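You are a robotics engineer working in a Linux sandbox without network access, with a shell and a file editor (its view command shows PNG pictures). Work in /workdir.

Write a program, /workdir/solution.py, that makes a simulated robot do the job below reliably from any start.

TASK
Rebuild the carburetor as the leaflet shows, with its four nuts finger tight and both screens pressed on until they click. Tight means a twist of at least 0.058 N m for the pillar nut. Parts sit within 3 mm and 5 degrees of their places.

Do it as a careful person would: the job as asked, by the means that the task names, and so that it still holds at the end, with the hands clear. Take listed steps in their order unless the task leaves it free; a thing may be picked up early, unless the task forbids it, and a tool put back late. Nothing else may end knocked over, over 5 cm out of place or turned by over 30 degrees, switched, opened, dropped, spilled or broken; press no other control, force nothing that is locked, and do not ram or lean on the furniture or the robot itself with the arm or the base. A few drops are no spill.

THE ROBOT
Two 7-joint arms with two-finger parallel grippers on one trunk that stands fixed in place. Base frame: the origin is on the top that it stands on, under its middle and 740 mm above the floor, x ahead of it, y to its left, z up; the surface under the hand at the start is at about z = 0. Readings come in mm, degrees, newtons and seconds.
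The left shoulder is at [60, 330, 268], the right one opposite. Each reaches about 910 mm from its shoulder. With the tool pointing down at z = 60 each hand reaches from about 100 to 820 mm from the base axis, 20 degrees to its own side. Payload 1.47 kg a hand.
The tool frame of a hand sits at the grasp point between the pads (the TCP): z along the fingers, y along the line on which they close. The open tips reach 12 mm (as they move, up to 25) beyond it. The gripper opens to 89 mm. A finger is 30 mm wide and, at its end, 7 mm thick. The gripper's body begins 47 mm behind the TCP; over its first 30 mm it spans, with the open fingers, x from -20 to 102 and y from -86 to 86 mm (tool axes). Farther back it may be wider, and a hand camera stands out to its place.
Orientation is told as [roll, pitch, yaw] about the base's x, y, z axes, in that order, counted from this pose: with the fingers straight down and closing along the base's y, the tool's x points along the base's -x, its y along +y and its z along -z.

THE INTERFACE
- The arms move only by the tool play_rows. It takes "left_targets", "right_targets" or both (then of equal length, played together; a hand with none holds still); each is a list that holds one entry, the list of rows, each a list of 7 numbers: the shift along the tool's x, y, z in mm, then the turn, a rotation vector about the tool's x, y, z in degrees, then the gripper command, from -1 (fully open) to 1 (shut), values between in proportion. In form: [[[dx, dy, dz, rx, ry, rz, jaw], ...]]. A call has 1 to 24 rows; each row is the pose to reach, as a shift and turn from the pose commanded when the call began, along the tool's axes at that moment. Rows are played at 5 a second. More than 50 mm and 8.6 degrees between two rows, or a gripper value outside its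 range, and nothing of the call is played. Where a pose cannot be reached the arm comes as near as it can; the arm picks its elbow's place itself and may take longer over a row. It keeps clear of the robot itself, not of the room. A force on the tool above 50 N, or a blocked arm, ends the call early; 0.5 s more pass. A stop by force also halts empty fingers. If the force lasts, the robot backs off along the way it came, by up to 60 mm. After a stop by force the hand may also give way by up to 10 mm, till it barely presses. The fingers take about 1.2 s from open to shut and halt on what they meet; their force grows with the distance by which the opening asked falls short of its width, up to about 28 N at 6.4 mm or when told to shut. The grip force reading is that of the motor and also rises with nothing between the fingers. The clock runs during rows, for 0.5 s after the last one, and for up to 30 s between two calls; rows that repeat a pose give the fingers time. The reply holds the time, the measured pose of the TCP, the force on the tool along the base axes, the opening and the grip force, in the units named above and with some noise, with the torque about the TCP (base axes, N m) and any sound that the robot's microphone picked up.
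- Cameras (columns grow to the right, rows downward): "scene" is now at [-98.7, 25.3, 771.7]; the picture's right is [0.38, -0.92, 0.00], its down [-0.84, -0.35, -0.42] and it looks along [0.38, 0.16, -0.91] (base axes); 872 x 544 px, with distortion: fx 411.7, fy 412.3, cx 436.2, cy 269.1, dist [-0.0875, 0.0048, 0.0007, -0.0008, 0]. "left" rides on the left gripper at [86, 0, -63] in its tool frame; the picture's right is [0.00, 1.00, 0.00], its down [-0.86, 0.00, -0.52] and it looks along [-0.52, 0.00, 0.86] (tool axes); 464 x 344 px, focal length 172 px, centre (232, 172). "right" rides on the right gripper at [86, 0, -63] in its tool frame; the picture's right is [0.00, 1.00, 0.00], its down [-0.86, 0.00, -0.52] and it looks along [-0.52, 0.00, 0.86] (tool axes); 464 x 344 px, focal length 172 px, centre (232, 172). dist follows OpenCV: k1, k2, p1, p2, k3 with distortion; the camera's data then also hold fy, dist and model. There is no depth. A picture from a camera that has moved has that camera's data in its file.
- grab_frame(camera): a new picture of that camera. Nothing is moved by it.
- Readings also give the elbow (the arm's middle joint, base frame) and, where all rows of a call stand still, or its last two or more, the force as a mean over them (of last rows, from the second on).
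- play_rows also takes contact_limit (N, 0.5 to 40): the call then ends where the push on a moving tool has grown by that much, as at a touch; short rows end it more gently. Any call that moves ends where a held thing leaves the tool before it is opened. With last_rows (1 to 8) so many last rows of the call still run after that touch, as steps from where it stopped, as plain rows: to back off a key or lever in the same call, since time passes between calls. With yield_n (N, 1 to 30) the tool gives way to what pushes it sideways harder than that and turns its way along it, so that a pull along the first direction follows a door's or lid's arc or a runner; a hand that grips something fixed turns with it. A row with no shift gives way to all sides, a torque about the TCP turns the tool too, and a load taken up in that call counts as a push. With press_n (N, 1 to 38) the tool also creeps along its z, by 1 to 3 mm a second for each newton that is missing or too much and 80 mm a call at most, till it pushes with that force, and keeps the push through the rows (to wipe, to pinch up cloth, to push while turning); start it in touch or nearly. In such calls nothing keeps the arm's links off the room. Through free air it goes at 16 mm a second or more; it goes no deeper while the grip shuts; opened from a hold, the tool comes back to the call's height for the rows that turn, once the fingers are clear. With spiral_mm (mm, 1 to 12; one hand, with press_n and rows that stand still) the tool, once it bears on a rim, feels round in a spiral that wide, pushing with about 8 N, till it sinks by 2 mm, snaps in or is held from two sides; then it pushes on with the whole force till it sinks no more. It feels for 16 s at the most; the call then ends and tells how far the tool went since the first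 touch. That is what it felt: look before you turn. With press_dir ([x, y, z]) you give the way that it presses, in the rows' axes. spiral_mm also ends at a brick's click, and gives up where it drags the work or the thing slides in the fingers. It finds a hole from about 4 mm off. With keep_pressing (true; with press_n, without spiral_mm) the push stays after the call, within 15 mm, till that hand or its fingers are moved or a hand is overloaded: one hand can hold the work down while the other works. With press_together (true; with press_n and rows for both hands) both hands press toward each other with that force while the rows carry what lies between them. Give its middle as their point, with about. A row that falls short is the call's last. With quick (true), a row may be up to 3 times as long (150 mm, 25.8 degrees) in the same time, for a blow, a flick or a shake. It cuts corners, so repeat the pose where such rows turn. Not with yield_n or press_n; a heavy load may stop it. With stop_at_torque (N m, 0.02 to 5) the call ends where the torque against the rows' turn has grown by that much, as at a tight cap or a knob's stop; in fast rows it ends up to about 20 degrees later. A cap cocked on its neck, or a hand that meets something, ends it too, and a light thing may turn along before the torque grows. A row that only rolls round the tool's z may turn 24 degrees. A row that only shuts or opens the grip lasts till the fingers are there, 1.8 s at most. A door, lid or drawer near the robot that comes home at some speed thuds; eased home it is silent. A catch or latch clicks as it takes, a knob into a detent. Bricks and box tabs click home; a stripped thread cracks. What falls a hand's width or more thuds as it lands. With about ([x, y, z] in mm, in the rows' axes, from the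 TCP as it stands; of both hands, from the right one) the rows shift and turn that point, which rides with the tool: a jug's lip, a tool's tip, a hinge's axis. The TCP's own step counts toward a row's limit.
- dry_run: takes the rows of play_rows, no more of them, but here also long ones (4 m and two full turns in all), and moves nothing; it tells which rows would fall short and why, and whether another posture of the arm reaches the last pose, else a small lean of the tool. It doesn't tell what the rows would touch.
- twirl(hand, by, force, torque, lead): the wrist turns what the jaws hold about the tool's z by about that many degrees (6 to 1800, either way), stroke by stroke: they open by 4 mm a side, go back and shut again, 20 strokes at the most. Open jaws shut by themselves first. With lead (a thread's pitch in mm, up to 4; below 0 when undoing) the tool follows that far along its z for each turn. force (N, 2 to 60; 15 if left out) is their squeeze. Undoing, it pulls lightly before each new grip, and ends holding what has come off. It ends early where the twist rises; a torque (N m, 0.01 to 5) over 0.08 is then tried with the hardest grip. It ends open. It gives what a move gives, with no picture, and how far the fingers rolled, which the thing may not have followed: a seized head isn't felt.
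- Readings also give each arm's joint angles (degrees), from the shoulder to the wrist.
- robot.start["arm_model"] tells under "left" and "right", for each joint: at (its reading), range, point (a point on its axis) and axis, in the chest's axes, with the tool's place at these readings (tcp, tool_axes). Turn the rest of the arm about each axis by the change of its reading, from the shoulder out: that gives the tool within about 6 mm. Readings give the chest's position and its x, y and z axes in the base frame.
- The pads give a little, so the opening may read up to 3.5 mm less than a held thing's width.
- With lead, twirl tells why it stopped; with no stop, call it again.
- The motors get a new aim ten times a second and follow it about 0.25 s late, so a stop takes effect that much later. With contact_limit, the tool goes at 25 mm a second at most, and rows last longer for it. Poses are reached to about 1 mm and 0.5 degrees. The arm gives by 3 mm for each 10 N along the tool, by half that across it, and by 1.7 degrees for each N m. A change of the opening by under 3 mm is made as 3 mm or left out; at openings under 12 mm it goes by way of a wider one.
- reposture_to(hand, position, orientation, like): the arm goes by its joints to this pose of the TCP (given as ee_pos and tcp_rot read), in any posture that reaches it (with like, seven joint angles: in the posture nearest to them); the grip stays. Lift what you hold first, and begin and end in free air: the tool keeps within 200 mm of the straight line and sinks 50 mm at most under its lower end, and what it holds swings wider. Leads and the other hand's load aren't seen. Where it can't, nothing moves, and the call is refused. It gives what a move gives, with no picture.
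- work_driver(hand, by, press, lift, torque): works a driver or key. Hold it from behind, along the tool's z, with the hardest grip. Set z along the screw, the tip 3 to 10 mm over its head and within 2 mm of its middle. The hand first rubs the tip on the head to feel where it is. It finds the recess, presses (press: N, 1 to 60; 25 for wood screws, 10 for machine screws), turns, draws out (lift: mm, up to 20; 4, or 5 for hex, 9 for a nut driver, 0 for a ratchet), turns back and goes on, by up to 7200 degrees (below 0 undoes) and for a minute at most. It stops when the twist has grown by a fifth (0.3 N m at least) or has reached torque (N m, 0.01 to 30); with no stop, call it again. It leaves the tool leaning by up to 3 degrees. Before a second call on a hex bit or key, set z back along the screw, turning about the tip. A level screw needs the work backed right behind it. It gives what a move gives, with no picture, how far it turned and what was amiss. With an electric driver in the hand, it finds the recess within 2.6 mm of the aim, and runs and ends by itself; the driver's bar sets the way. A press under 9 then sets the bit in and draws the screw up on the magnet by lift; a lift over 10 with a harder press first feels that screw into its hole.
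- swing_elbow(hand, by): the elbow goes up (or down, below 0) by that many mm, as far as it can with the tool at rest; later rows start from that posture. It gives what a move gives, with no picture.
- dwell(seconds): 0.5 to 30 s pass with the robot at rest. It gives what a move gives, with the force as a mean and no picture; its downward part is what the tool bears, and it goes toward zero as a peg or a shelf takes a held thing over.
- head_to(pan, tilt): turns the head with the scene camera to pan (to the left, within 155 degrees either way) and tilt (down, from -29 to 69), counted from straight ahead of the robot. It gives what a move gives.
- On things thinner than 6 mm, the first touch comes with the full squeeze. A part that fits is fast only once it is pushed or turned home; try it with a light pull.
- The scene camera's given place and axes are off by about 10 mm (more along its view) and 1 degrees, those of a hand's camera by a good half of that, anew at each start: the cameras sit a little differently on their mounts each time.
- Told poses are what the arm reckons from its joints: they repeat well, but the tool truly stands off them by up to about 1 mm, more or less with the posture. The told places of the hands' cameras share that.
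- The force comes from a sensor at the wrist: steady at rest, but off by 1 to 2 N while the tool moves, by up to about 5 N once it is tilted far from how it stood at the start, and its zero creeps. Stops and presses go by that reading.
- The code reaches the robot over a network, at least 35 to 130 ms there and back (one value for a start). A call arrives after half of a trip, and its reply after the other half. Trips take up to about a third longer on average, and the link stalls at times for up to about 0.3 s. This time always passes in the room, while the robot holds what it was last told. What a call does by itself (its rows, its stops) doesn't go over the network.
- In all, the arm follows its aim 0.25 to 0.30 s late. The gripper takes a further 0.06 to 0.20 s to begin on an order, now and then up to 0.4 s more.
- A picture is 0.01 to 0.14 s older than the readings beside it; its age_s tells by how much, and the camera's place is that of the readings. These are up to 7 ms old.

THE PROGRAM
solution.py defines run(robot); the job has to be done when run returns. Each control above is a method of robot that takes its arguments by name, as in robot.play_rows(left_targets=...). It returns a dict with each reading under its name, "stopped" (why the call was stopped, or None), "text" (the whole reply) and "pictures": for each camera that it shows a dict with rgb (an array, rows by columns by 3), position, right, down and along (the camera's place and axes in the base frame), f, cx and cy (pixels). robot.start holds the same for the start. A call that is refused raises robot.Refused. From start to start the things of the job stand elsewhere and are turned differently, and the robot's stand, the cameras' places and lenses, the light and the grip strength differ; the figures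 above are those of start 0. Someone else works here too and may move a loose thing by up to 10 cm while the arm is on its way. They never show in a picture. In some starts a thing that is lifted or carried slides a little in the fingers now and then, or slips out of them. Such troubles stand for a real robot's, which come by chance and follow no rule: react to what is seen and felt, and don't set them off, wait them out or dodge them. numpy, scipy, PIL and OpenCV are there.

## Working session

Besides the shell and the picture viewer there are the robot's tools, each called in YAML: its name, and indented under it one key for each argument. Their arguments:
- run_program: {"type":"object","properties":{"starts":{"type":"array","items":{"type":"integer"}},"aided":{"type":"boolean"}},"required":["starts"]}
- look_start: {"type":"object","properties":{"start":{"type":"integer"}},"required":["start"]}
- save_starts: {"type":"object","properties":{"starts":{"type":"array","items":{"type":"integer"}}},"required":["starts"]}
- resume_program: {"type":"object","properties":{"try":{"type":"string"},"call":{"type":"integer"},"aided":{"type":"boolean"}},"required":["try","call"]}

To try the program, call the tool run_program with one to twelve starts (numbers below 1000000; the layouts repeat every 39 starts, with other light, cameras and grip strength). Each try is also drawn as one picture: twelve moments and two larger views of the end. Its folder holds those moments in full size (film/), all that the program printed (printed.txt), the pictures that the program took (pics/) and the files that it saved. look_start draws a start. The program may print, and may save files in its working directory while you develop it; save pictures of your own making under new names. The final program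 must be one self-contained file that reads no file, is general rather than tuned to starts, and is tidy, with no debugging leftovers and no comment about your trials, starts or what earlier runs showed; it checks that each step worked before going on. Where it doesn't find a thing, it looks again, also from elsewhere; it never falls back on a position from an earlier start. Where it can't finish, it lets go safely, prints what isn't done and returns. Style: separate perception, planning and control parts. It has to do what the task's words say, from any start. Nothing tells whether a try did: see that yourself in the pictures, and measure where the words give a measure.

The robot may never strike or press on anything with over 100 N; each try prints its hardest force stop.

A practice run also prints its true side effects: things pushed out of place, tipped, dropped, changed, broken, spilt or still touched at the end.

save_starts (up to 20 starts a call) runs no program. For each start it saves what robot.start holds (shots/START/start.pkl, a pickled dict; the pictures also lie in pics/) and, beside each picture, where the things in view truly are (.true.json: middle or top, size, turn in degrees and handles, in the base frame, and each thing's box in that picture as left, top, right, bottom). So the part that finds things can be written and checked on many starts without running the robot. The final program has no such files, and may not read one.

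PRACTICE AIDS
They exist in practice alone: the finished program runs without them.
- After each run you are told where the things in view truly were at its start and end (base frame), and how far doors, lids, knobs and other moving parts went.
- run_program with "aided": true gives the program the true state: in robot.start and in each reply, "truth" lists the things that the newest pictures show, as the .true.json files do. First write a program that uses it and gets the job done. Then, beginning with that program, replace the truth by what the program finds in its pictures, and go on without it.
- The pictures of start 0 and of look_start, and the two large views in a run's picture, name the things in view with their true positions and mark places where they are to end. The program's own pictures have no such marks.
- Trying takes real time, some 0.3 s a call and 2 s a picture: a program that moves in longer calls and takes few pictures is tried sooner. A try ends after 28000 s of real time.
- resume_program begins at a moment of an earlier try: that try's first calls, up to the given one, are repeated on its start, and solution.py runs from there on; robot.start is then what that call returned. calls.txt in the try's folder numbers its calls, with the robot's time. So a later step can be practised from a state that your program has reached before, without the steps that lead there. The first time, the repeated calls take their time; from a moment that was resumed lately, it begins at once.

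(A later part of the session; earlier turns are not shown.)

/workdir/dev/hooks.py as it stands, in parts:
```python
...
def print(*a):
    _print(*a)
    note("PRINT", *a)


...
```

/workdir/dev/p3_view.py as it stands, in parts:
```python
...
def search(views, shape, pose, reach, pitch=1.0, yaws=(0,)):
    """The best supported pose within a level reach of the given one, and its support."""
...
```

View /tmp/m.png

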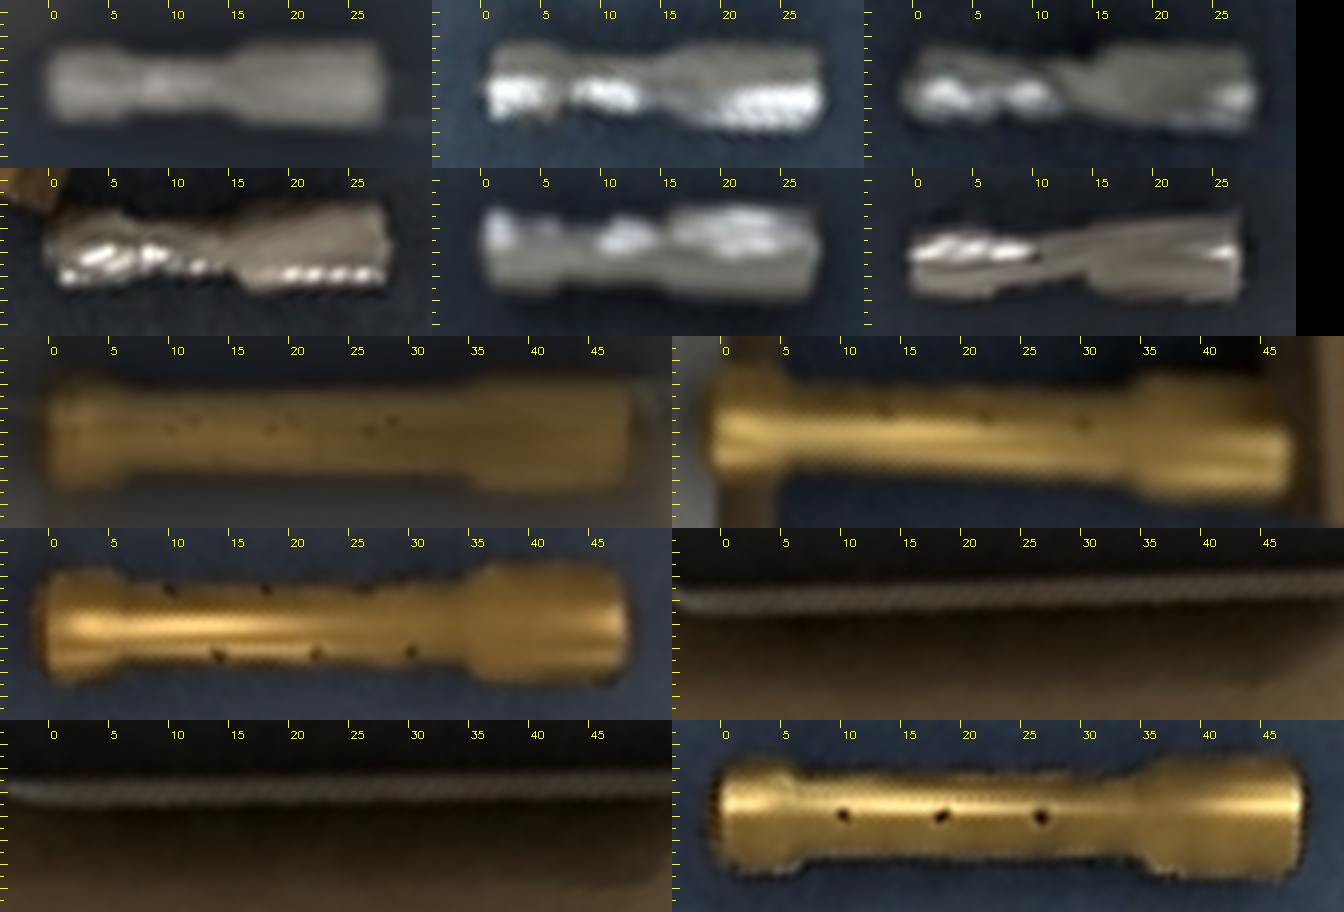

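```bash
cd /workdir/runs; grep -B12 -A4 "arm was blocked" 035_start5/notes.txt | grep -v "dry run" | sed 's/np.float64//g;s/array//g' | cut -c1-200; grep -h "short \[" 035*/notes.txt | cut -c1-140 | awk 'NR%2==0' | head -14; cat > /tmp/a.py <<'EOF'
import glob,re,collections,numpy as np
D=collections.defaultdict(list)
for f in glob.glob('/workdir/runs/0[23][235]_*/notes.txt'):
    kind=None
    for l in open(f):
        m=re.search(r'PLAN ([a-z ]+) \[',l)
        if m: kind=m[1]
        if '  seen' in l: D[kind,'seen'].append(float(l.split()[-1]))
        if ' seated' in l: D[kind,'seated'].append(float(l.split()[-1]))
        if 'in hand' in l: D[kind,'hand'].append(max(float(l.split()[-3]),float(l.split()[-1])))
for k in sorted(D): print(k,len(D[k]),np.sort(D[k])[:9],'med',np.median(D[k]))
EOF
python3 /tmp/a.py
```

```text
[344 678s] PRINT Setback: the pump spring was dropped for practice.
[344 678s] SETBACK [193.6 102.2 139. ] 0.0
[355 707s]   suspects pump spring [((0.42), ([159., 114.])), ((0.27), ([247.,  15.])), ((0.25), ([249., 147.])), ((0.25), ([242., 176.])), ((0.23), ([319., 170.]))]
[362 726s]   recognise pump spring [159.43 113.51] 2 [((0.22), 0), ((0.5), 90), ((0.47), 90)]
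[362 726s] FOUND pump spring [159.18 115.57   6.89] 90 0.5
[363 726s] PLAN pump spring [151. 122.] right 9.67 3.17 lean 10 10 lead [ 2. -1. 26.] gap 22 to [137. -29.   7.] [  3.  -2.  76. 144.   5.  36. -15.]
[365 732s]  seen [-0.41 -4.89  0.  ] -2.47 0.48
[368 737s]  gripped 14.8 27.8 [0.  0.  0.7] [ 0.04 -0.22 -0.22]
[371 746s]  put down [ 0.67  0.19 -0.42] [ 0.1 -0.5  1.4]
[374 748s] PLAN pump spring [138. -28.] right 7.29 4.52 lean 63 27 lead [ 0.  0. 27.] gap 28 to [145. -35.   0.] [-55.  31. 115. 162. -33.  34. -52.]
[376 752s]  seen [2.18 3.28 0.  ] 0.15 0.49
[379 758s]  gripped 15.1 27.9 [ 0.7 -1.5  1.7] [-0.69 -0.04  0.06]
[381 760s] PRINT Setback: the right arm was stopped: stopped in row 1 (right hand): the arm was blocked (forearm on something outside); the commanded pose is now the measured one.
[381 760s] SETBACK [165.2 -45.8  53.4] 15.1
[384 766s]  put down [ 0.28 -1.25 26.51] [ 0.6 -1.5  1.1]
[387 769s] PLAN pump spring [170. -61.] right 7.7 5.08 lean 54 36 lead [ 0.  0. 26.] gap 28 to [170. -60.   0.] [-72.  88.  77. 153. -38.  62. -84.]
[389 771s]  seen [6.18 6.24 0.  ] -2.03 0.19
[296 556s] short [ 1.78 -0.55  3.88] [ 0.2  -0.03  0.16] [ -7.5  16.7  38.7 124.1 -15.3  44.  -58.3]
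[881 1769s] short [-4.95 -1.06 35.5 ] [12.99 -5.27 42.04] [ -43.2   89.2   94.7  139.9  -87.4   70.2 -175.5]
[34 59s] short [-55.9   55.11  -0.4 ] [ 0.1   0.04 41.4 ] [175.4 -68.2 -89.4  79.9 -68.5  94.4 -62.4]
[197 375s] short [ 41.29 141.6   22.7 ] [-0.02  0.2  10.2 ] [175.5 -64.6 -90.7  77.1 -64.8  94.9 -96.4]
[783 1739s] short [ 145.26 -139.42   86.4 ] [0.2  0.01 4.7 ] [175.2 -61.7 -92.1  94.4 -61.8  85.8  83.3]
[1013 2134s] short [17.3  -5.22  0.2 ] [-0.21 -0.09 -7.9 ] [-175.4   93.2  140.2  165.7  -41.   104.1  167.4]
[1237 2623s] short [ 29.4  -10.52  -0.1 ] [-0.18  0.22 -9.5 ] [-174.8   89.1  141.   165.8  -39.6  100.3  166.8]
[1473 3143s] short [ 39.   -14.42  -0.9 ] [ -0.2    0.02 -12.3 ] [-168.    91.4  139.2  165.2  -41.8  102.5  169.8]
[1265 2581s] short [ -64.1  -103.63   -0.3 ] [ -0.27   0.18 -31.2 ] [ 130.4   76.8 -123.   149.5   55.1   94.4 -145.5]
[1418 2873s] short [-273.26 -232.75   42.2 ] [ -0.15   0.35 -65.3 ] [ 149.    90.7 -113.7  155.4   68.5  100.6 -163.5]
('booster venturi', 'hand') 40 [0.65 0.68 0.71 0.71 0.72 0.73 0.73 0.74 0.74] med 0.78
('booster venturi', 'seated') 56 [0.73 0.76 0.78 0.78 0.79 0.79 0.81 0.81 0.81] med 0.85
('booster venturi', 'seen') 77 [0.59 0.65 0.65 0.7  0.71 0.71 0.73 0.73 0.74] med 0.84
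('choke tube', 'hand') 40 [0.59 0.61 0.62 0.62 0.62 0.62 0.64 0.65 0.66] med 0.69
('choke tube', 'seen') 80 [0.04 0.07 0.11 0.61 0.68 0.7  0.7  0.7  0.72] med 0.82
('cover', 'hand') 17 [0.72 0.76 0.76 0.77 0.77 0.78 0.78 0.79 0.79] med 0.79
('cover', 'seated') 24 [0.65 0.66 0.67 0.69 0.69 0.7  0.71 0.73 0.78] med 0.785
('cover', 'seen') 39 [0.04 0.86 0.88 0.88 0.9  0.9  0.91 0.92 0.92] med 0.96
('emulsion tube', 'hand') 39 [0.22 0.33 0.4  0.43 0.43 0.44 0.45 0.45 0.45] med 0.54
('emulsion tube', 'seen') 74 [-0.02  0.09  0.1   0.12  0.2   0.23  0.26  0.38  0.42] med 0.57
('float', 'hand') 16 [0.73 0.79 0.79 0.79 0.8  0.8  0.82 0.82 0.82] med 0.82
('float', 'seated') 24 [0.74 0.76 0.76 0.76 0.76 0.77 0.77 0.78 0.78] med 0.8
('float', 'seen') 35 [0.02 0.79 0.8  0.83 0.84 0.86 0.86 0.86 0.87] med 0.9
('idle jet', 'hand') 34 [0.07 0.15 0.17 0.18 0.22 0.23 0.24 0.27 0.28] med 0.43
('idle jet', 'seen') 80 [0.14 0.27 0.34 0.37 0.38 0.38 0.4  0.4  0.43] med 0.6
('pillar nut', 'hand') 54 [0.31 0.32 0.37 0.4  0.4  0.43 0.44 0.44 0.44] med 0.535
('pillar nut', 'seated') 80 [0.07 0.12 0.17 0.21 0.22 0.22 0.23 0.24 0.27] med 0.61
('pillar nut', 'seen') 119 [0.08 0.42 0.45 0.45 0.46 0.47 0.47 0.47 0.48] med 0.65
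('pump plunger', 'hand') 16 [0.47 0.49 0.49 0.52 0.53 0.59 0.65 0.69 0.7 ] med 0.695
('pump plunger', 'seen') 31 [0.46 0.51 0.53 0.54 0.6  0.6  0.61 0.62 0.62] med 0.69
('pump spring', 'hand') 16 [0.2  0.21 0.33 0.37 0.4  0.41 0.43 0.43 0.44] med 0.435
('pump spring', 'seated') 24 [-0.03 -0.01  0.    0.    0.    0.    0.    0.    0.  ] med 0.0
('pump spring', 'seen') 42 [0.19 0.31 0.39 0.43 0.47 0.47 0.47 0.47 0.47] med 0.555
('screen', 'hand') 27 [0.26 0.28 0.29 0.33 0.33 0.34 0.36 0.36 0.37] med 0.39
('screen', 'seated') 41 [0.46 0.47 0.48 0.49 0.5  0.5  0.5  0.55 0.57] med 0.68
('screen', 'seen') 57 [0.05 0.06 0.59 0.6  0.6  0.63 0.64 0.64 0.64] med 0.72
('trumpet', 'hand') 31 [0.43 0.75 0.75 0.76 0.76 0.77 0.79 0.79 0.79] med 0.81
('trumpet', 'seated') 46 [0.33 0.63 0.64 0.68 0.68 0.7  0.7  0.7  0.7 ] med 0.735
('trumpet', 'seen') 70 [0.06 0.16 0.16 0.2  0.23 0.26 0.34 0.35 0.42] med 0.82
```

```bash
cd /workdir/dev; ls -la; wc -l p*.py; cat build.sh; cat hooks.py; cat x3.py
```

```text
total 248
drwxr-xr-x 4 agent agent  4096 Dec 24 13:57 .
drwxr-xr-x 7 agent agent  4096 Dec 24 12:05 ..
-rw-r--r-- 1 agent agent  1265 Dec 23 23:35 base0.py
-rwxr-xr-x 1 agent agent   285 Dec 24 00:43 build.sh
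-rw-r--r-- 1 agent agent  1862 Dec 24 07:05 cover.py
-rw-r--r-- 1 agent agent  1176 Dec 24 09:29 cover2.py
-rw-r--r-- 1 agent agent  1470 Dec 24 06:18 det.py
-rw-r--r-- 1 agent agent  1218 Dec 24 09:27 diag.py
-rw-r--r-- 1 agent agent  2420 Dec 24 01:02 dv.py
-rw-r--r-- 1 agent agent  1301 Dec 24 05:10 evall.py
-rw-r--r-- 1 agent agent  1025 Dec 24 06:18 evdet.py
-rw-r--r-- 1 agent agent  1513 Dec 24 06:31 evlie.py
-rw-r--r-- 1 agent agent  1229 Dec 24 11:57 evnut.py
-rw-r--r-- 1 agent agent   532 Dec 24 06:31 evplan.py
-rw-r--r-- 1 agent agent   749 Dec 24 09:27 evpush.py
-rw-r--r-- 1 agent agent  1215 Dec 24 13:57 evrec.py
-rw-r--r-- 1 agent agent  1614 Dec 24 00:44 fake.py
-rw-r--r-- 1 agent agent  1121 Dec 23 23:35 geo.py
-rw-r--r-- 1 agent agent  4393 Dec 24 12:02 hooks.py
-rw-r--r-- 1 agent agent   585 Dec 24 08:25 hov.py
-rw-r--r-- 1 agent agent  1644 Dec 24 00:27 ik.py
-rw-r--r-- 1 agent agent  1293 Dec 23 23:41 kin0.py
-rw-r--r-- 1 agent agent   384 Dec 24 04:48 lie.py
drwxr-xr-x 2 agent agent  4096 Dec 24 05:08 old
-rw-r--r-- 1 agent agent  4550 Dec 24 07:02 p0_head.py
-rw-r--r-- 1 agent agent 12869 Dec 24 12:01 p1_shape.py
-rw-r--r-- 1 agent agent  1907 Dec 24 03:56 p2_hand.py
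-rw-r--r-- 1 agent agent 27250 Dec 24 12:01 p3_view.py
-rw-r--r-- 1 agent agent 36526 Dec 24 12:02 p4_plan.py
-rw-r--r-- 1 agent agent  8155 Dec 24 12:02 p5_arm.py
-rw-r--r-- 1 agent agent  7768 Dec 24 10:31 p6_crew.py
-rw-r--r-- 1 agent agent 19829 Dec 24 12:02 p7_job.py
drwxr-xr-x 2 agent agent  4096 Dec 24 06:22 stock
-rw-r--r-- 1 agent agent   239 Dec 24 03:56 sub.py
-rw-r--r-- 1 agent agent   312 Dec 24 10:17 x1.py
-rw-r--r-- 1 agent agent   444 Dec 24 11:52 x2.py
-rw-r--r-- 1 agent agent  1344 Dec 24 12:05 x3.py
   130 p0_head.py
   276 p1_shape.py
    38 p2_hand.py
   524 p3_view.py
   690 p4_plan.py
   167 p5_arm.py
   148 p6_crew.py
   395 p7_job.py
  2368 total
#!/bin/bash
# build.sh dev [extra.py] | final
cd /workdir/dev
if [ "$1" = final ]; then cat p[0-9]_*.py | python3 strip_notes.py > ../solution.py; else cat p[0-9]_*.py $2 hooks.py > ../solution.py; fi
python3 -m py_compile ../solution.py && wc -l ../solution.py; rm -rf ../__pycache__


# ---- development hooks (not part of the final program) ----
import copyreg as _copyreg, pickle as _pickle, time as _time, traceback as _traceback
np.set_printoptions(precision=2, suppress=True, linewidth=170)
LOG = {"views": [], "calls": 0, "t": 0.0}


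_print = print


def print(*a):
    _print(*a)
    note("PRINT", *a)


def _save_state(keep):

    class P(_pickle.Pickler):
        def persistent_id(self, o):
            if isinstance(o, Kind): return ("kind", o.name)
            if isinstance(o, Seat): return ("seat", [s for st in STEPS for s in st].index(o))
            if isinstance(o, _Spy): return ("robot", 0)
            if isinstance(o, Shape):
                for k in LARGE_KINDS + SMALL_KINDS:
                    if o is k.shape: return ("shape", k.name)
            if isinstance(o, type) and o.__name__ in globals() and globals()[o.__name__] is o and o.__module__ == __name__: return ("class", o.__name__)
            return None

        def reducer_override(self, o):
            if type(o).__module__ == __name__ and not isinstance(o, type) and type(o).__name__ != "function":
                return _copyreg._reconstructor, (type(o), object, None), o.__dict__
            return NotImplemented
    with open(f"state_{LOG['calls']}.pkl", "wb") as out:
        P(out).dump(keep)


def resumed(robot, run, call):
    import glob
    kinds = {k.name: k for k in LARGE_KINDS + SMALL_KINDS}

    class U(_pickle.Unpickler):
        def persistent_load(self, i):
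            return {"kind": lambda n: kinds[n], "shape": lambda n: kinds[n].shape, "robot": lambda n: robot, "seat": lambda n: [s for st in STEPS for s in st][n], "class": lambda n: globals()[n]}[i[0]](i[1])
    f = U(open(f"/workdir/runs/{run}/state_{call}.pkl", "rb")).load()
    LOG["crew"], LOG["calls"] = f.crew, call
    for a in f.crew.arms:
        a.read(robot.start)
    robot.start.setdefault("pictures", {})["left"] = robot.grab_frame(camera="left")["pictures"]["left"]
    return f


def note(*a):
    if a[0] == "checkpoint":
        return _save_state(a[1])
    with open("notes.txt", "a") as out:
        _print(f"[{LOG['calls']} {LOG['t']:.0f}s]", *[np.round(x, 2) if isinstance(x, (float, np.floating)) else x for x in a], file=out)


class _Spy:
    def __init__(self, robot):
        self._r, self.start, self.Refused = robot, robot.start, robot.Refused

    def __getattr__(self, name):
        def call(**k):
            LOG["calls"] += 1
            try:
                r = getattr(self._r, name)(**k)
            except self.Refused as e:
                LOG["calls"] -= 1
                note("REFUSED", name, str(e)[:200])
                raise
            LOG["t"] = r.get("t", LOG["t"])
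            if name == "grab_frame":
                LOG["picture"] = r["pictures"][k["camera"]]
            LOG["reply"] = r
            if "passed its limit" in (r.get("stopped") or ""):
                note("FORCE STOP", name, r["stopped"][:110])
            return r
        return call


_look = Arm.look


def _logged_look(self, screens=()):
    LOG["tag"] = __import__("sys")._getframe(2).f_code.co_name
    v = _look(self, screens)
    p = dict(LOG["picture"])
    p["rgb"] = cv2.imencode(".png", p["rgb"])[1]
    LOG["views"].append(dict(call=LOG["calls"], side=self.side, tool=v.tool, pose=self.pose, gap=self.gap, picture=p, posture=self.posture, mount=self.mount, tag=LOG.get("tag")))
    return v


Arm.look = _logged_look
Arm.force = property(lambda self: np.array(LOG["reply"].get(self.side + "_ft_force", 0)))
_init = Crew.__init__


def _logged_init(self, robot):
    LOG["crew"] = self
    _init(self, robot)


Crew.__init__ = _logged_init
_run = run


def run(robot):
    t0 = _time.time()
    try:
        _run(_Spy(robot))
    except Exception:
        note('CRASH', _traceback.format_exc()[-1500:]); _print(_traceback.format_exc().strip().split("\n")[-1][-90:])
    finally:
        f = LOG.get("crew")
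        out = dict(views=LOG["views"], start={k: v for k, v in robot.start.items() if k != "pictures"})
        if f is not None and hasattr(f, "room"):
            out.update(body=f.room.body.pose, mounts={a.side: a.mount for a in f.arms}, whites={a.side: a.white for a in f.arms}, leaflet=f.room.leaflet.pose)
        _pickle.dump(out, open("log.pkl", "wb"))
        note("real", _time.time() - t0, "cpu", _time.process_time(), "wall", _time.strftime("%H:%M:%S"))


# experiment: drop each kind of part once, somewhere on its way, to practise the recovery
_rng = np.random.default_rng()
_to_drop = {k.name for k in PARTS if _rng.random() < (0.8 if k in (EMULSION, SPRING, PLUNGER, JET) else 0.5 if k in (CHOKE, TRUMPET, NUT, SCREEN) else 0.25)}
_play = Arm.play


def _dropping_play(self, poses, **options):
    if self.load and self.load.part.kind.name in _to_drop and len(poses) > 9 and not options:
        room = LOG["crew"].room
        ks = [k for k in range(3, len(poses)) if min(room.body.distance(p[:3, 3] * [1, 1, 0] + [0, 0, 110]) for p in poses[k - 2:k + 1]) > 35 + self.load.part.shape.radius and poses[k][2, 3] < 200]
        if ks:
            k = int(_rng.choice(ks))
            _to_drop.discard(self.load.part.kind.name)
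            rows = self.rows(poses[:k + 1])
            for row in rows[self.side + "_targets"][0][-3:]:
                row[6] = float(1 - 2 * min((self.load.width + 8) / FULL_GAP, 1))
            self.read(self.robot.play_rows(**rows), poses[k])
            load, self.load = self.load, None
            note("INJECTED", load.part.kind.name, self.pose[:3, 3])
            self.send([self.commanded] * 3)
            raise Lost(load.part, (self.pose @ load.pose)[:3, 3], "was dropped for practice")
    return _play(self, poses, **options)


Arm.play = _dropping_play
```

```bash
cd /workdir/dev; cat p0_head.py p1_shape.py p2_hand.py
```

```text
"""Rebuilds the carburetor: finds the body and its parts, then fits them in the leaflet's order.

Lengths are in mm and angles in degrees. A pose is a 4 x 4 matrix in the robot's base frame.
"""
from copy import copy
from dataclasses import dataclass, replace
from functools import cached_property, lru_cache

import cv2
import numpy as np
from scipy.spatial.transform import Rotation

# ======================================================================================
# Geometry
# ======================================================================================

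UP = np.array([0.0, 0.0, 1.0])


def unit(v):
    return v / np.maximum(np.linalg.norm(v, axis=-1, keepdims=True), 1e-12)


def wrap(angle, period=360):
    return (angle + period / 2) % period - period / 2


def pose_of(position=(0, 0, 0), axes=np.eye(3)):
    pose = np.eye(4)
    pose[:3, :3], pose[:3, 3] = axes, position
    return pose


def shift(x=0.0, y=0.0, z=0.0):
    return pose_of((x, y, z))


def turn(x=0.0, y=0.0, z=0.0):
    """The turn by a rotation vector."""
    return pose_of(axes=Rotation.from_rotvec([x, y, z], degrees=True).as_matrix())


def inverse(pose):
    return pose_of(-pose[:3, :3].T @ pose[:3, 3], pose[:3, :3].T)


def carry(pose, points):
    """Points given in a pose's frame, or in each of a stack of poses, told in the outer frame."""
    moved = np.asarray(points, float) @ np.swapaxes(pose[..., :3, :3], -1, -2)
    return moved + (pose[:3, 3] if pose.ndim == 2 else pose[:, None, :3, 3])


def nudged(pose, step):
    """The pose shifted by step[:3] and turned about its own origin by step[3:], in the outer axes."""
    return pose_of(pose[:3, 3] + step[:3], turn(*step[3:6])[:3, :3] @ pose[:3, :3])


def raised(pose, by):
    return shift(z=by) @ pose


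def between(a, b, share):
    """The pose that lies that share of the way from a to b."""
    return nudged(a, share * np.r_[b[:3, 3] - a[:3, 3], rotation_vector(b @ inverse(a))])


def rotation_vector(pose):
    return Rotation.from_matrix(pose[:3, :3]).as_rotvec(degrees=True)


def heading(pose):
    return np.degrees(np.arctan2(pose[1, 0], pose[0, 0]))


def lean(pose):
    """The angle between a pose's z and the vertical, either way up."""
    return np.degrees(np.arccos(min(1.0, abs(pose[2, 2]))))


def apart(a, b):
    """The level distance between two poses."""
    return float(np.linalg.norm(a[:2, 3] - b[:2, 3]))


class Box:
    """A solid between two corners."""

    def __init__(self, low, high):
        self.low, self.high = np.minimum(low, high), np.maximum(low, high)
        self.middle, self.half = (self.low + self.high) / 2, (self.high - self.low) / 2
        self.span = np.linalg.norm(np.abs(self.middle) + self.half)

    def skin(self, pitch):
        """Points spread over the box's faces."""
        ticks = [np.linspace(-1, 1, max(2, int(np.ceil(2 * half / pitch)) + 1)) for half in self.half]
        grid = np.stack(np.meshgrid(*ticks), -1).reshape(-1, 3)
        return self.middle + self.half * grid[np.abs(grid).max(1) == 1]

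    def distance(self, points):
        d = np.abs(points - self.middle) - self.half
        return np.linalg.norm(np.maximum(d, 0), axis=-1) + np.minimum(d.max(-1), 0)

    def blocks(self, eye, points):
        """Which points the box hides from the eye."""
        way = points - eye
        way = np.where(np.abs(way) < 1e-9, 1e-9, way)
        a, b = (self.low - eye) / way, (self.high - eye) / way
        enter, leave = np.minimum(a, b).max(-1), np.maximum(a, b).min(-1)
        return (enter < leave) & (enter < 1) & (leave > 0)


class Drum:
    """An upright cylinder, cone or tube."""

    def __init__(self, radius, foot, top, bore=0.0, top_radius=None, at=(0, 0)):
        self.radius, self.foot, self.top, self.bore, self.at = radius, foot, top, bore, np.array(at, float)
        self.top_radius = radius if top_radius is None else top_radius
        widest = max(radius, self.top_radius)
        self.low, self.high = np.r_[self.at - widest, foot], np.r_[self.at + widest, top]
        self.span = np.hypot(np.hypot(*at) + widest, max(abs(foot), abs(top)))

    def distance(self, points):
        r, z = np.linalg.norm(points[..., :2] - self.at, axis=-1), points[..., 2]
        side = r - np.interp(z, (self.foot, self.top), (self.radius, self.top_radius))
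        if self.bore:
            side = np.maximum(side, self.bore - r)
        end = np.maximum(self.foot - z, z - self.top)
        return np.hypot(np.maximum(side, 0), np.maximum(end, 0)) + np.minimum(np.maximum(side, end), 0)


# ======================================================================================
# What the things look like
# ======================================================================================

DARK_INSIDE, DARK_OUTSIDE, EITHER = 1, -1, 0


def ring(radius, z, at=(0, 0), shade=EITHER, skip=0.0):
    """Edge samples round a level circle: rows of point, tangent and the side that is darker."""
    a = np.linspace(0, 2 * np.pi, int(np.clip(radius * 3, 16, 48)), endpoint=False) + 0.05
    a = a[np.abs(np.sin(a)) >= skip]
    o = np.zeros_like(a)
    return np.c_[at[0] + radius * np.cos(a), at[1] + radius * np.sin(a), o + z, -np.sin(a), np.cos(a), o, o + shade]


def line(start, end, shade=EITHER, pitch=3.0):
    start, way = np.array(start, float), np.subtract(end, start)
    count = max(2, round(np.linalg.norm(way) / pitch))
    points = start + way * ((np.arange(count) + 0.5) / count)[:, None]
    return np.c_[points, np.tile([*unit(way), shade], (count, 1))]


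def frame(x0, x1, y0, y1, z, corner=0.0, shade=EITHER, pitch=3.0):
    """Edge samples along a level rectangle, without its rounded corners."""
    c = corner
    sides = [((x0 + c, y0), (x1 - c, y0)), ((x1, y0 + c), (x1, y1 - c)),
             ((x1 - c, y1), (x0 + c, y1)), ((x0, y1 - c), (x0, y0 + c))]
    return np.vstack([line((*a, z), (*b, z), shade, pitch) for a, b in sides])


class Shape:
    """The solids that make up a thing, and the edges that a camera can see on it."""

    def __init__(self, solids, edges=(np.zeros((0, 7)),), walls=(), coiled=False):
        self.solids, self.edges, self.walls = solids, np.vstack(edges), [(*wall, 0, 0)[:6] for wall in walls]
        self.coiled, self.fuzzy = coiled, False
        self.span = max(solid.span for solid in solids)
        self.bounds = Box(np.min([solid.low for solid in solids], 0), np.max([solid.high for solid in solids], 0))
        self.radius = self.bounds.half[:2].max() * (1.25 if self.bounds.half[:2].min() > 60 else 1)

    def distance(self, points):
        return np.min([solid.distance(points) for solid in self.solids], axis=0)

    @cached_property
    def core(self):
        """Points spread through the inside."""
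        ticks = np.linspace(-0.9, 0.9, 9)
        grid = self.bounds.middle + self.bounds.half * np.stack(np.meshgrid(ticks, ticks, ticks), -1).reshape(-1, 3)
        return grid[self.distance(grid) < -0.5]

    @cached_property
    def fallen(self):
        """The same thing with the edges that show when it lies on its side or stands on its head."""
        solids, edges, walls = [], [], []
        for solid in self.solids:
            if isinstance(solid, Drum):
                solids.append(Drum(solid.radius, solid.foot, solid.top, 0, solid.top_radius, solid.at))
                edges += [ring(solid.radius, solid.foot, solid.at)[::2], ring(solid.top_radius, solid.top, solid.at)[::2]]
                if solid.radius == solid.top_radius:
                    walls += 2 * [(solid.radius, solid.foot + 0.5, solid.top - 0.5, EITHER, *solid.at)]
            else:
                solids.append(solid)
                corners = solid.skin(np.inf)
                edges += [line(a, b) for a in corners for b in corners if (a < b).sum() == 1 and (a <= b).all()]
        shape = Shape(solids, edges, walls)
        shape.fuzzy = self.coiled
        return shape

    def resting(self, tilt, roll=0):
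        """The pose in which the thing rests, tipped over that far, with its middle over the origin."""
        pose = turn(y=tilt) @ turn(z=roll) @ shift(*-self.bounds.middle)
        return raised(pose, -carry(pose, self.edges[:, :3])[:, 2].min())

    def lengthwise(self, pose):
        """The level step that takes the thing, in that pose, just past its own end."""
        return max(2.2 * self.bounds.half[:, None] * pose[:3, :3].T * [1, 1, 0], key=np.linalg.norm)

    def seen_from(self, eye):
        """The fixed edges and the flanks of round walls that the thing itself doesn't hide."""
        edges = [self.edges]
        for radius, foot, top, shade, x, y in self.walls:
            spread = np.arccos(min(1.0, radius / max(np.hypot(eye[0] - x, eye[1] - y), 1e-6)))
            for side in (1, -1):
                a = np.arctan2(eye[1] - y, eye[0] - x) + side * spread
                ends = [(x + radius * np.cos(a), y + radius * np.sin(a), z) for z in (foot, top)]
                edges.append(line(*ends[::side], shade, 2.0))
        edges = np.vstack(edges)
        steps = np.geomspace(0.8, 70, 20)[:, None, None]
        rays = edges[:, :3] + steps * unit(eye - edges[:, :3])
        return edges[self.distance(rays).min(0) > -0.25]


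# The body's frame lies on its top face between the barrels, with x toward the float chamber.
DECK = 118.0
BARRELS = [(0, 45), (0, -45)]
MAIN_WELLS = [(17, 10.5), (17, -10.5)]
IDLE_WELLS = [(-14, 10.5), (-14, -10.5)]
PUMP_WELL = (72, -45)
CHAMBER = (70.2, 23)
STUDS = [(42, 45), (42, -45), (-42, 45), (-42, -45)]
BARE_DECK = [(38, 0, 0), (-35, 0, 0), (38, 20, 0), (-35, 20, 0), (45, -20, 0)]
STUD_TOP = 16.0
COVER_THICK = 6.0
FLANGE_THICK = 5.0


def body_shape():
    edges = [frame(-52, 92, -74, 74, 0, 13, pitch=5), frame(54.4, 86, -11.8, 57.8, 0, 2, DARK_INSIDE),
             ring(8.4, -1, PUMP_WELL, DARK_INSIDE)]
    edges += [ring(19.2, -1, at, DARK_INSIDE, skip=0.35) for at in BARRELS]
    edges += [ring(5.6, -1, at, DARK_INSIDE) for at in MAIN_WELLS]
    edges += [ring(4.7, -1, at, DARK_INSIDE) for at in IDLE_WELLS]
    return Shape([Drum(3.5, 0, STUD_TOP, at=at) for at in STUDS], edges)


def choke_shape():
    return Shape([Drum(18.3, 0, 26, 16.5)],
                 [ring(18.3, 25.5, shade=DARK_INSIDE), ring(18.3, 0.6, shade=DARK_INSIDE)],
                 [(18.3, 1, 25, DARK_INSIDE)])


def booster_shape():
    edges = [ring(15.6, 24, shade=DARK_INSIDE, skip=0.2), ring(18.3, 23, skip=0.3), ring(18.3, 0.7),
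             ring(7.3, 23, shade=DARK_OUTSIDE, skip=0.35), ring(5.6, 23, shade=DARK_INSIDE)]
    for s in (1, -1):
        edges.append(line((s * 22.8, -3.5, 24), (s * 22.8, 3.5, 24), pitch=1.4))
        for t in (1, -1):
            edges.append(line((s * 19, t * 4, 24), (s * 22.5, t * 4, 24), pitch=1.2))
            edges.append(line((s * 8.5, t * 1.6, 22), (s * 14.5, t * 1.6, 22), pitch=2.0))
    tabs = [Box((s * 17, -3.5, 16), (s * 22.8, 3.5, 23.5)) for s in (1, -1)]
    return Shape([Drum(18.3, 0, 23.5, 15.8), Drum(7.2, 4, 22.5, 5.7), *tabs], edges, [(18.3, 1, 22, EITHER)])


def emulsion_shape():
    return Shape([Drum(5, 35, 48), Drum(3.5, 6, 35), Drum(4.6, 0, 6)], [ring(5, 47.6)],
                 [(5, 35, 47, EITHER), (3.5, 21, 31, EITHER)])


def jet_shape():
    return Shape([Drum(4, 16, 28), Drum(2.7, 6, 16), Drum(3.5, 0, 6)], [ring(4.05, 27.5)], [(4.05, 17, 27, EITHER)])


def float_shape():
    return Shape([Box((-32.3, -13.3, 0.7), (32.3, 13.3, 23.1)), Drum(2.5, 25, 34)],
                 [frame(-20, 20, -4.2, 4.2, 26.9, 0.7, DARK_OUTSIDE, 2), frame(-32.3, 32.3, -13.3, 13.3, 23.1, 4, DARK_INSIDE, 4),
                  frame(-32.3, 32.3, -13.3, 13.3, 2, 4, DARK_INSIDE, 4)])


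def spring_shape():
    return Shape([Drum(6.6, 0, 19.6)], [ring(7.5, 19.4), ring(5.2, 19.4, shade=DARK_INSIDE), ring(7.5, 0.8)],
                 [(7.5, 1, 19, EITHER)], coiled=True)


def plunger_shape():
    return Shape([Drum(5.3, 26, 36), Drum(3.8, 12, 26), Drum(7.9, 0, 12)],
                 [ring(5.3, 35.3), ring(7.9, 12), ring(7.9, 0.8)],
                 [(5.3, 27, 35, EITHER), (3.9, 14, 24, EITHER), (7.9, 1, 11, EITHER)])


def cover_shape():
    t = COVER_THICK
    edges = [frame(-52, 92, -74, 74, t, 13, pitch=6), ring(6.5, t, PUMP_WELL, DARK_INSIDE),
             ring(4.9, 24, (10, 0), DARK_INSIDE)]
    edges += [ring(18.2, t, at) for at in BARRELS] + [ring(3.5, t, at, DARK_INSIDE) for at in STUDS]
    return Shape([Box((-52, -74, 0), (92, 74, t)), Box((-6, -11, 0), (46, 11, 24)),
                  Box((56, -10, 0), (84, 56, 14)), Drum(7, 0, 33, at=CHAMBER)], edges)


def trumpet_shape():
    t, edges = FLANGE_THICK, [ring(24.6, 35.3)]
    for s in (1, -1):
        ear = ring(8.5, t, (s * 42, 0))
        edges += [ring(3.2, t, (s * 42, 0)), ear[s * ear[:, 0] > 44]]
        edges += [line((s * 10, k * 22.6, t), (s * 44.5, k * 8.1, t)) for k in (1, -1)]
    return Shape([Drum(20, 0, 22), Drum(20, 22, 35.5, top_radius=24.5), Box((-50, -8, 0), (50, 8, t)),
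                  Box((-28, -17, 0), (28, 17, t))], edges)


def nut_shape():
    corners = [(6.9 * np.cos(a), 6.9 * np.sin(a)) for a in np.radians(np.arange(0, 361, 60))]
    ridges = [line((*a, 5), (*a, 44), pitch=4) for a in corners[:6]]

    def hexagon(z, pitch):
        return [line((*a, z), (*b, z), pitch=pitch) for a, b in zip(corners, corners[1:])]

    solids = [Drum(6.2, 0, 46), Drum(5, 46, 49, top_radius=2)]
    shape = Shape([*solids, Drum(7.4, 0, 1.5)], [ring(7.5, 1.5), *hexagon(46, 1.6), *ridges])
    # Only the flange and the dome tell one end of a fallen nut from the other.
    profile = np.array([(5.8, 0, 46.8), (4.2, 0, 48.6), (2, 0, 49.8), (0, 0, 50.1)])
    dome = [line(*carry(turn(z=side), profile[k:k + 2]), pitch=1) for side in (60, 240) for k in range(3)]
    shape.fallen = Shape([*solids, Drum(7.9, 0, 1.5)], [ring(8, 1.5), ring(8, 0.1), *hexagon(47, 3), *ridges, *dome])
    return shape


def screen_shape():
    return Shape([Drum(28, 0, 12), Drum(23, 12, 15), Drum(22, 15, 21, top_radius=8)],
                 [ring(28, 12, shade=DARK_INSIDE), ring(28, 0.4, shade=DARK_INSIDE), ring(23.1, 15.5, shade=DARK_OUTSIDE)])


RACK_HOLES = [(x, 0) for x in (-69, -23, 23, 69)]
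RACK_FLOOR = 4.0


def jet_block_shape():
    holes = [ring(5.4, 21.5, at, DARK_INSIDE) for at in RACK_HOLES]
    return Shape([Box((-88, -18.5, 0), (88, 18.5, 21.5))], [frame(-88, 88, -18.5, 18.5, 21.5, 2, pitch=5), *holes])


def nut_block_shape():
    holes = [ring(8.9, 15.5, (x, y), DARK_INSIDE) for x in (-24, 24) for y in (-24, 24)]
    return Shape([Box((-43, -43, 0), (43, 43, 15.5))], [frame(-43, 43, -43, 43, 15.5, 2, pitch=5), *holes])


@dataclass(frozen=True, eq=False)
class Kind:
    """A sort of thing on the bench."""
    name: str
    shape: Shape
    count: int
    level: float         # the height at which its clearest edges lie
    period: int = 0      # the turn after which it looks the same; 0 if it is round
    colours: Box = None  # the range of its brightness, warmth and redness, where that helps to tell it
    falls: tuple = ()    # the other ways in which it can come to rest, each a tilt and a roll


BRASS = Box((-1.6, 0.33, -0.05), (0.5, 1.0, 0.4))
STEEL = Box((-1.3, -0.35, -0.2), (0.6, 0.5, 0.2))
BLACK = Box((-3.0, -0.2, -0.1), (-0.7, 0.32, 0.16))
ON_SIDE, ON_HEAD = (90, 0), (180, 0)
CHOKE = Kind("choke tube", choke_shape(), 2, 25.5, 0, BLACK, (ON_SIDE,))
BOOSTER = Kind("booster venturi", booster_shape(), 2, 23.5, 180, BRASS, ((90, 90), (90, 45), (90, 135), ON_HEAD))
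EMULSION = Kind("emulsion tube", emulsion_shape(), 2, 47.6, 0, BRASS, (ON_SIDE,))
JET = Kind("idle jet", jet_shape(), 2, 27.5, 0, STEEL, (ON_SIDE,))
FLOAT = Kind("float", float_shape(), 1, 25.0, 180, BLACK, ((90, 90), ON_HEAD))
SPRING = Kind("pump spring", spring_shape(), 1, 19.2, 0, STEEL, (ON_SIDE,))
PLUNGER = Kind("pump plunger", plunger_shape(), 1, 35.3, 0, BRASS, ((96, 0),))
COVER = Kind("cover", cover_shape(), 1, COVER_THICK, 360)
TRUMPET = Kind("trumpet", trumpet_shape(), 2, 35.3, 180, None, ((90, 90), ON_HEAD))
NUT = Kind("pillar nut", nut_shape(), 4, 46.0, 60, STEEL, ((92, 30),))
SCREEN = Kind("screen", screen_shape(), 2, 12.0)
JET_BLOCK = Kind("jet block", jet_block_shape(), 1, 21.5, 180)
NUT_BLOCK = Kind("nut block", nut_block_shape(), 1, 15.5, 90)
LARGE_KINDS = [COVER, JET_BLOCK, NUT_BLOCK, TRUMPET, SCREEN, FLOAT, BOOSTER, CHOKE]
SMALL_KINDS = [NUT, EMULSION, SPRING, PLUNGER, JET]
PARTS = [kind for kind in LARGE_KINDS + SMALL_KINDS if kind not in (JET_BLOCK, NUT_BLOCK)]


@dataclass(eq=False)
class Thing:
    shape: Shape
    pose: np.ndarray
    kind: Kind = None

    @property
    def upright(self):
        return self.pose[2, 2] > 0.9

    @property
    def middle(self):
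        return carry(self.pose, self.shape.bounds.middle)

    def distance(self, points):
        return self.shape.distance(carry(inverse(self.pose), points))


BODY = body_shape()
BODY_BLOCK = Shape([Box((-52, -74, -11), (92, 74, 0)), Box((-37, -77, -DECK), (32, 77, 0)), Box((30, -60, -52), (90, 63, 0)),
                    Box((-50.5, -85.5, -DECK), (80.5, 85.5, 10.5 - DECK)), Box((-26, -83, -77), (11, -74, -26))] + BODY.solids)

# The leaflet's frame lies at the middle of its lower edge and leans back with it.
LEAFLET_LEAN = turn(y=30)
LEAFLET = Shape([Box((0.5, -210, 0), (10, 210, 311))],
                [line((0, -210, 0), (0, 210, 0), pitch=8), line((0, 210, 0), (0, 210, 130), pitch=5),
                 line((0, -210, 130), (0, -210, 0), pitch=5)])


# The hand: its camera's nominal place, and how far the fingertips reach beyond the TCP.
CAMERA_MOUNT = pose_of((86, 0, -63), np.array([[0, 1, 0], [-0.8567, 0, -0.5158], [-0.5158, 0, 0.8567]]).T)
HAND_DOWN = turn(y=180)
FULL_GAP = 88.8


def tip_reach(gap):
    return float(np.interp(gap, (0, 22, 44, 56, 67, 78, FULL_GAP), (24.6, 25.2, 24.1, 22.4, 19.7, 16.3, 12.0)))


def finger_boxes(gap):
    """The fingers and their links in the tool frame."""
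    tip, inner = tip_reach(gap), gap / 2
    return [box for side in (1, -1) for box in (
        Box((-15.5, side * (inner - 0.3), tip - 11), (15.5, side * (inner + 8), tip + 0.5)),
        Box((-15.5, side * (inner - 0.3), tip - 44), (15.5, side * (inner + 14), tip - 9)),
        Box((-17, side * (inner + 2), -75), (17, side * (inner + 24), tip - 40)))]


@lru_cache(maxsize=32)
def hand_skin(gap):
    """Points all over the hand and its camera in the tool frame, closest at the fingertips."""
    housing = [Box((-26, -54, -90), (28, 54, -45)), Box((-41, -54, -150), (41, 54, -90)),
               Box((-56, -20, -115), (-26, 20, -78)), Box((62, -20, -94), (106, 20, -46)),
               Box((30, -12, -125), (82, 12, -86))]
    pitches = [4, 7, 12] * 2 + [13] * len(housing)
    y, z = np.interp(gap, (8, 44, FULL_GAP), (59, 74, 89)), np.interp(gap, (8, 44, FULL_GAP), (-43, -52, -66))
    knuckle = [(gap / 2 + 15, tip_reach(gap) - 36), (y - 8, z + 11), (y, z + 4), (y, z - 10), (54, -90)]
    links = [line((x, side * a[0], a[1]), (x, side * b[0], b[1]), pitch=6)[:, :3]
             for a, b in zip(knuckle, knuckle[1:]) for x in (-16, -5, 5, 16) for side in (1, -1)]
    return np.vstack(links + [box.skin(pitch) for box, pitch in zip(finger_boxes(gap) + housing, pitches)])


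def hand_at(x, y, z, yaw):
    """The tool pointing down, with its camera on the side of that heading."""
    return shift(x, y, z) @ turn(z=yaw + 180) @ HAND_DOWN
```

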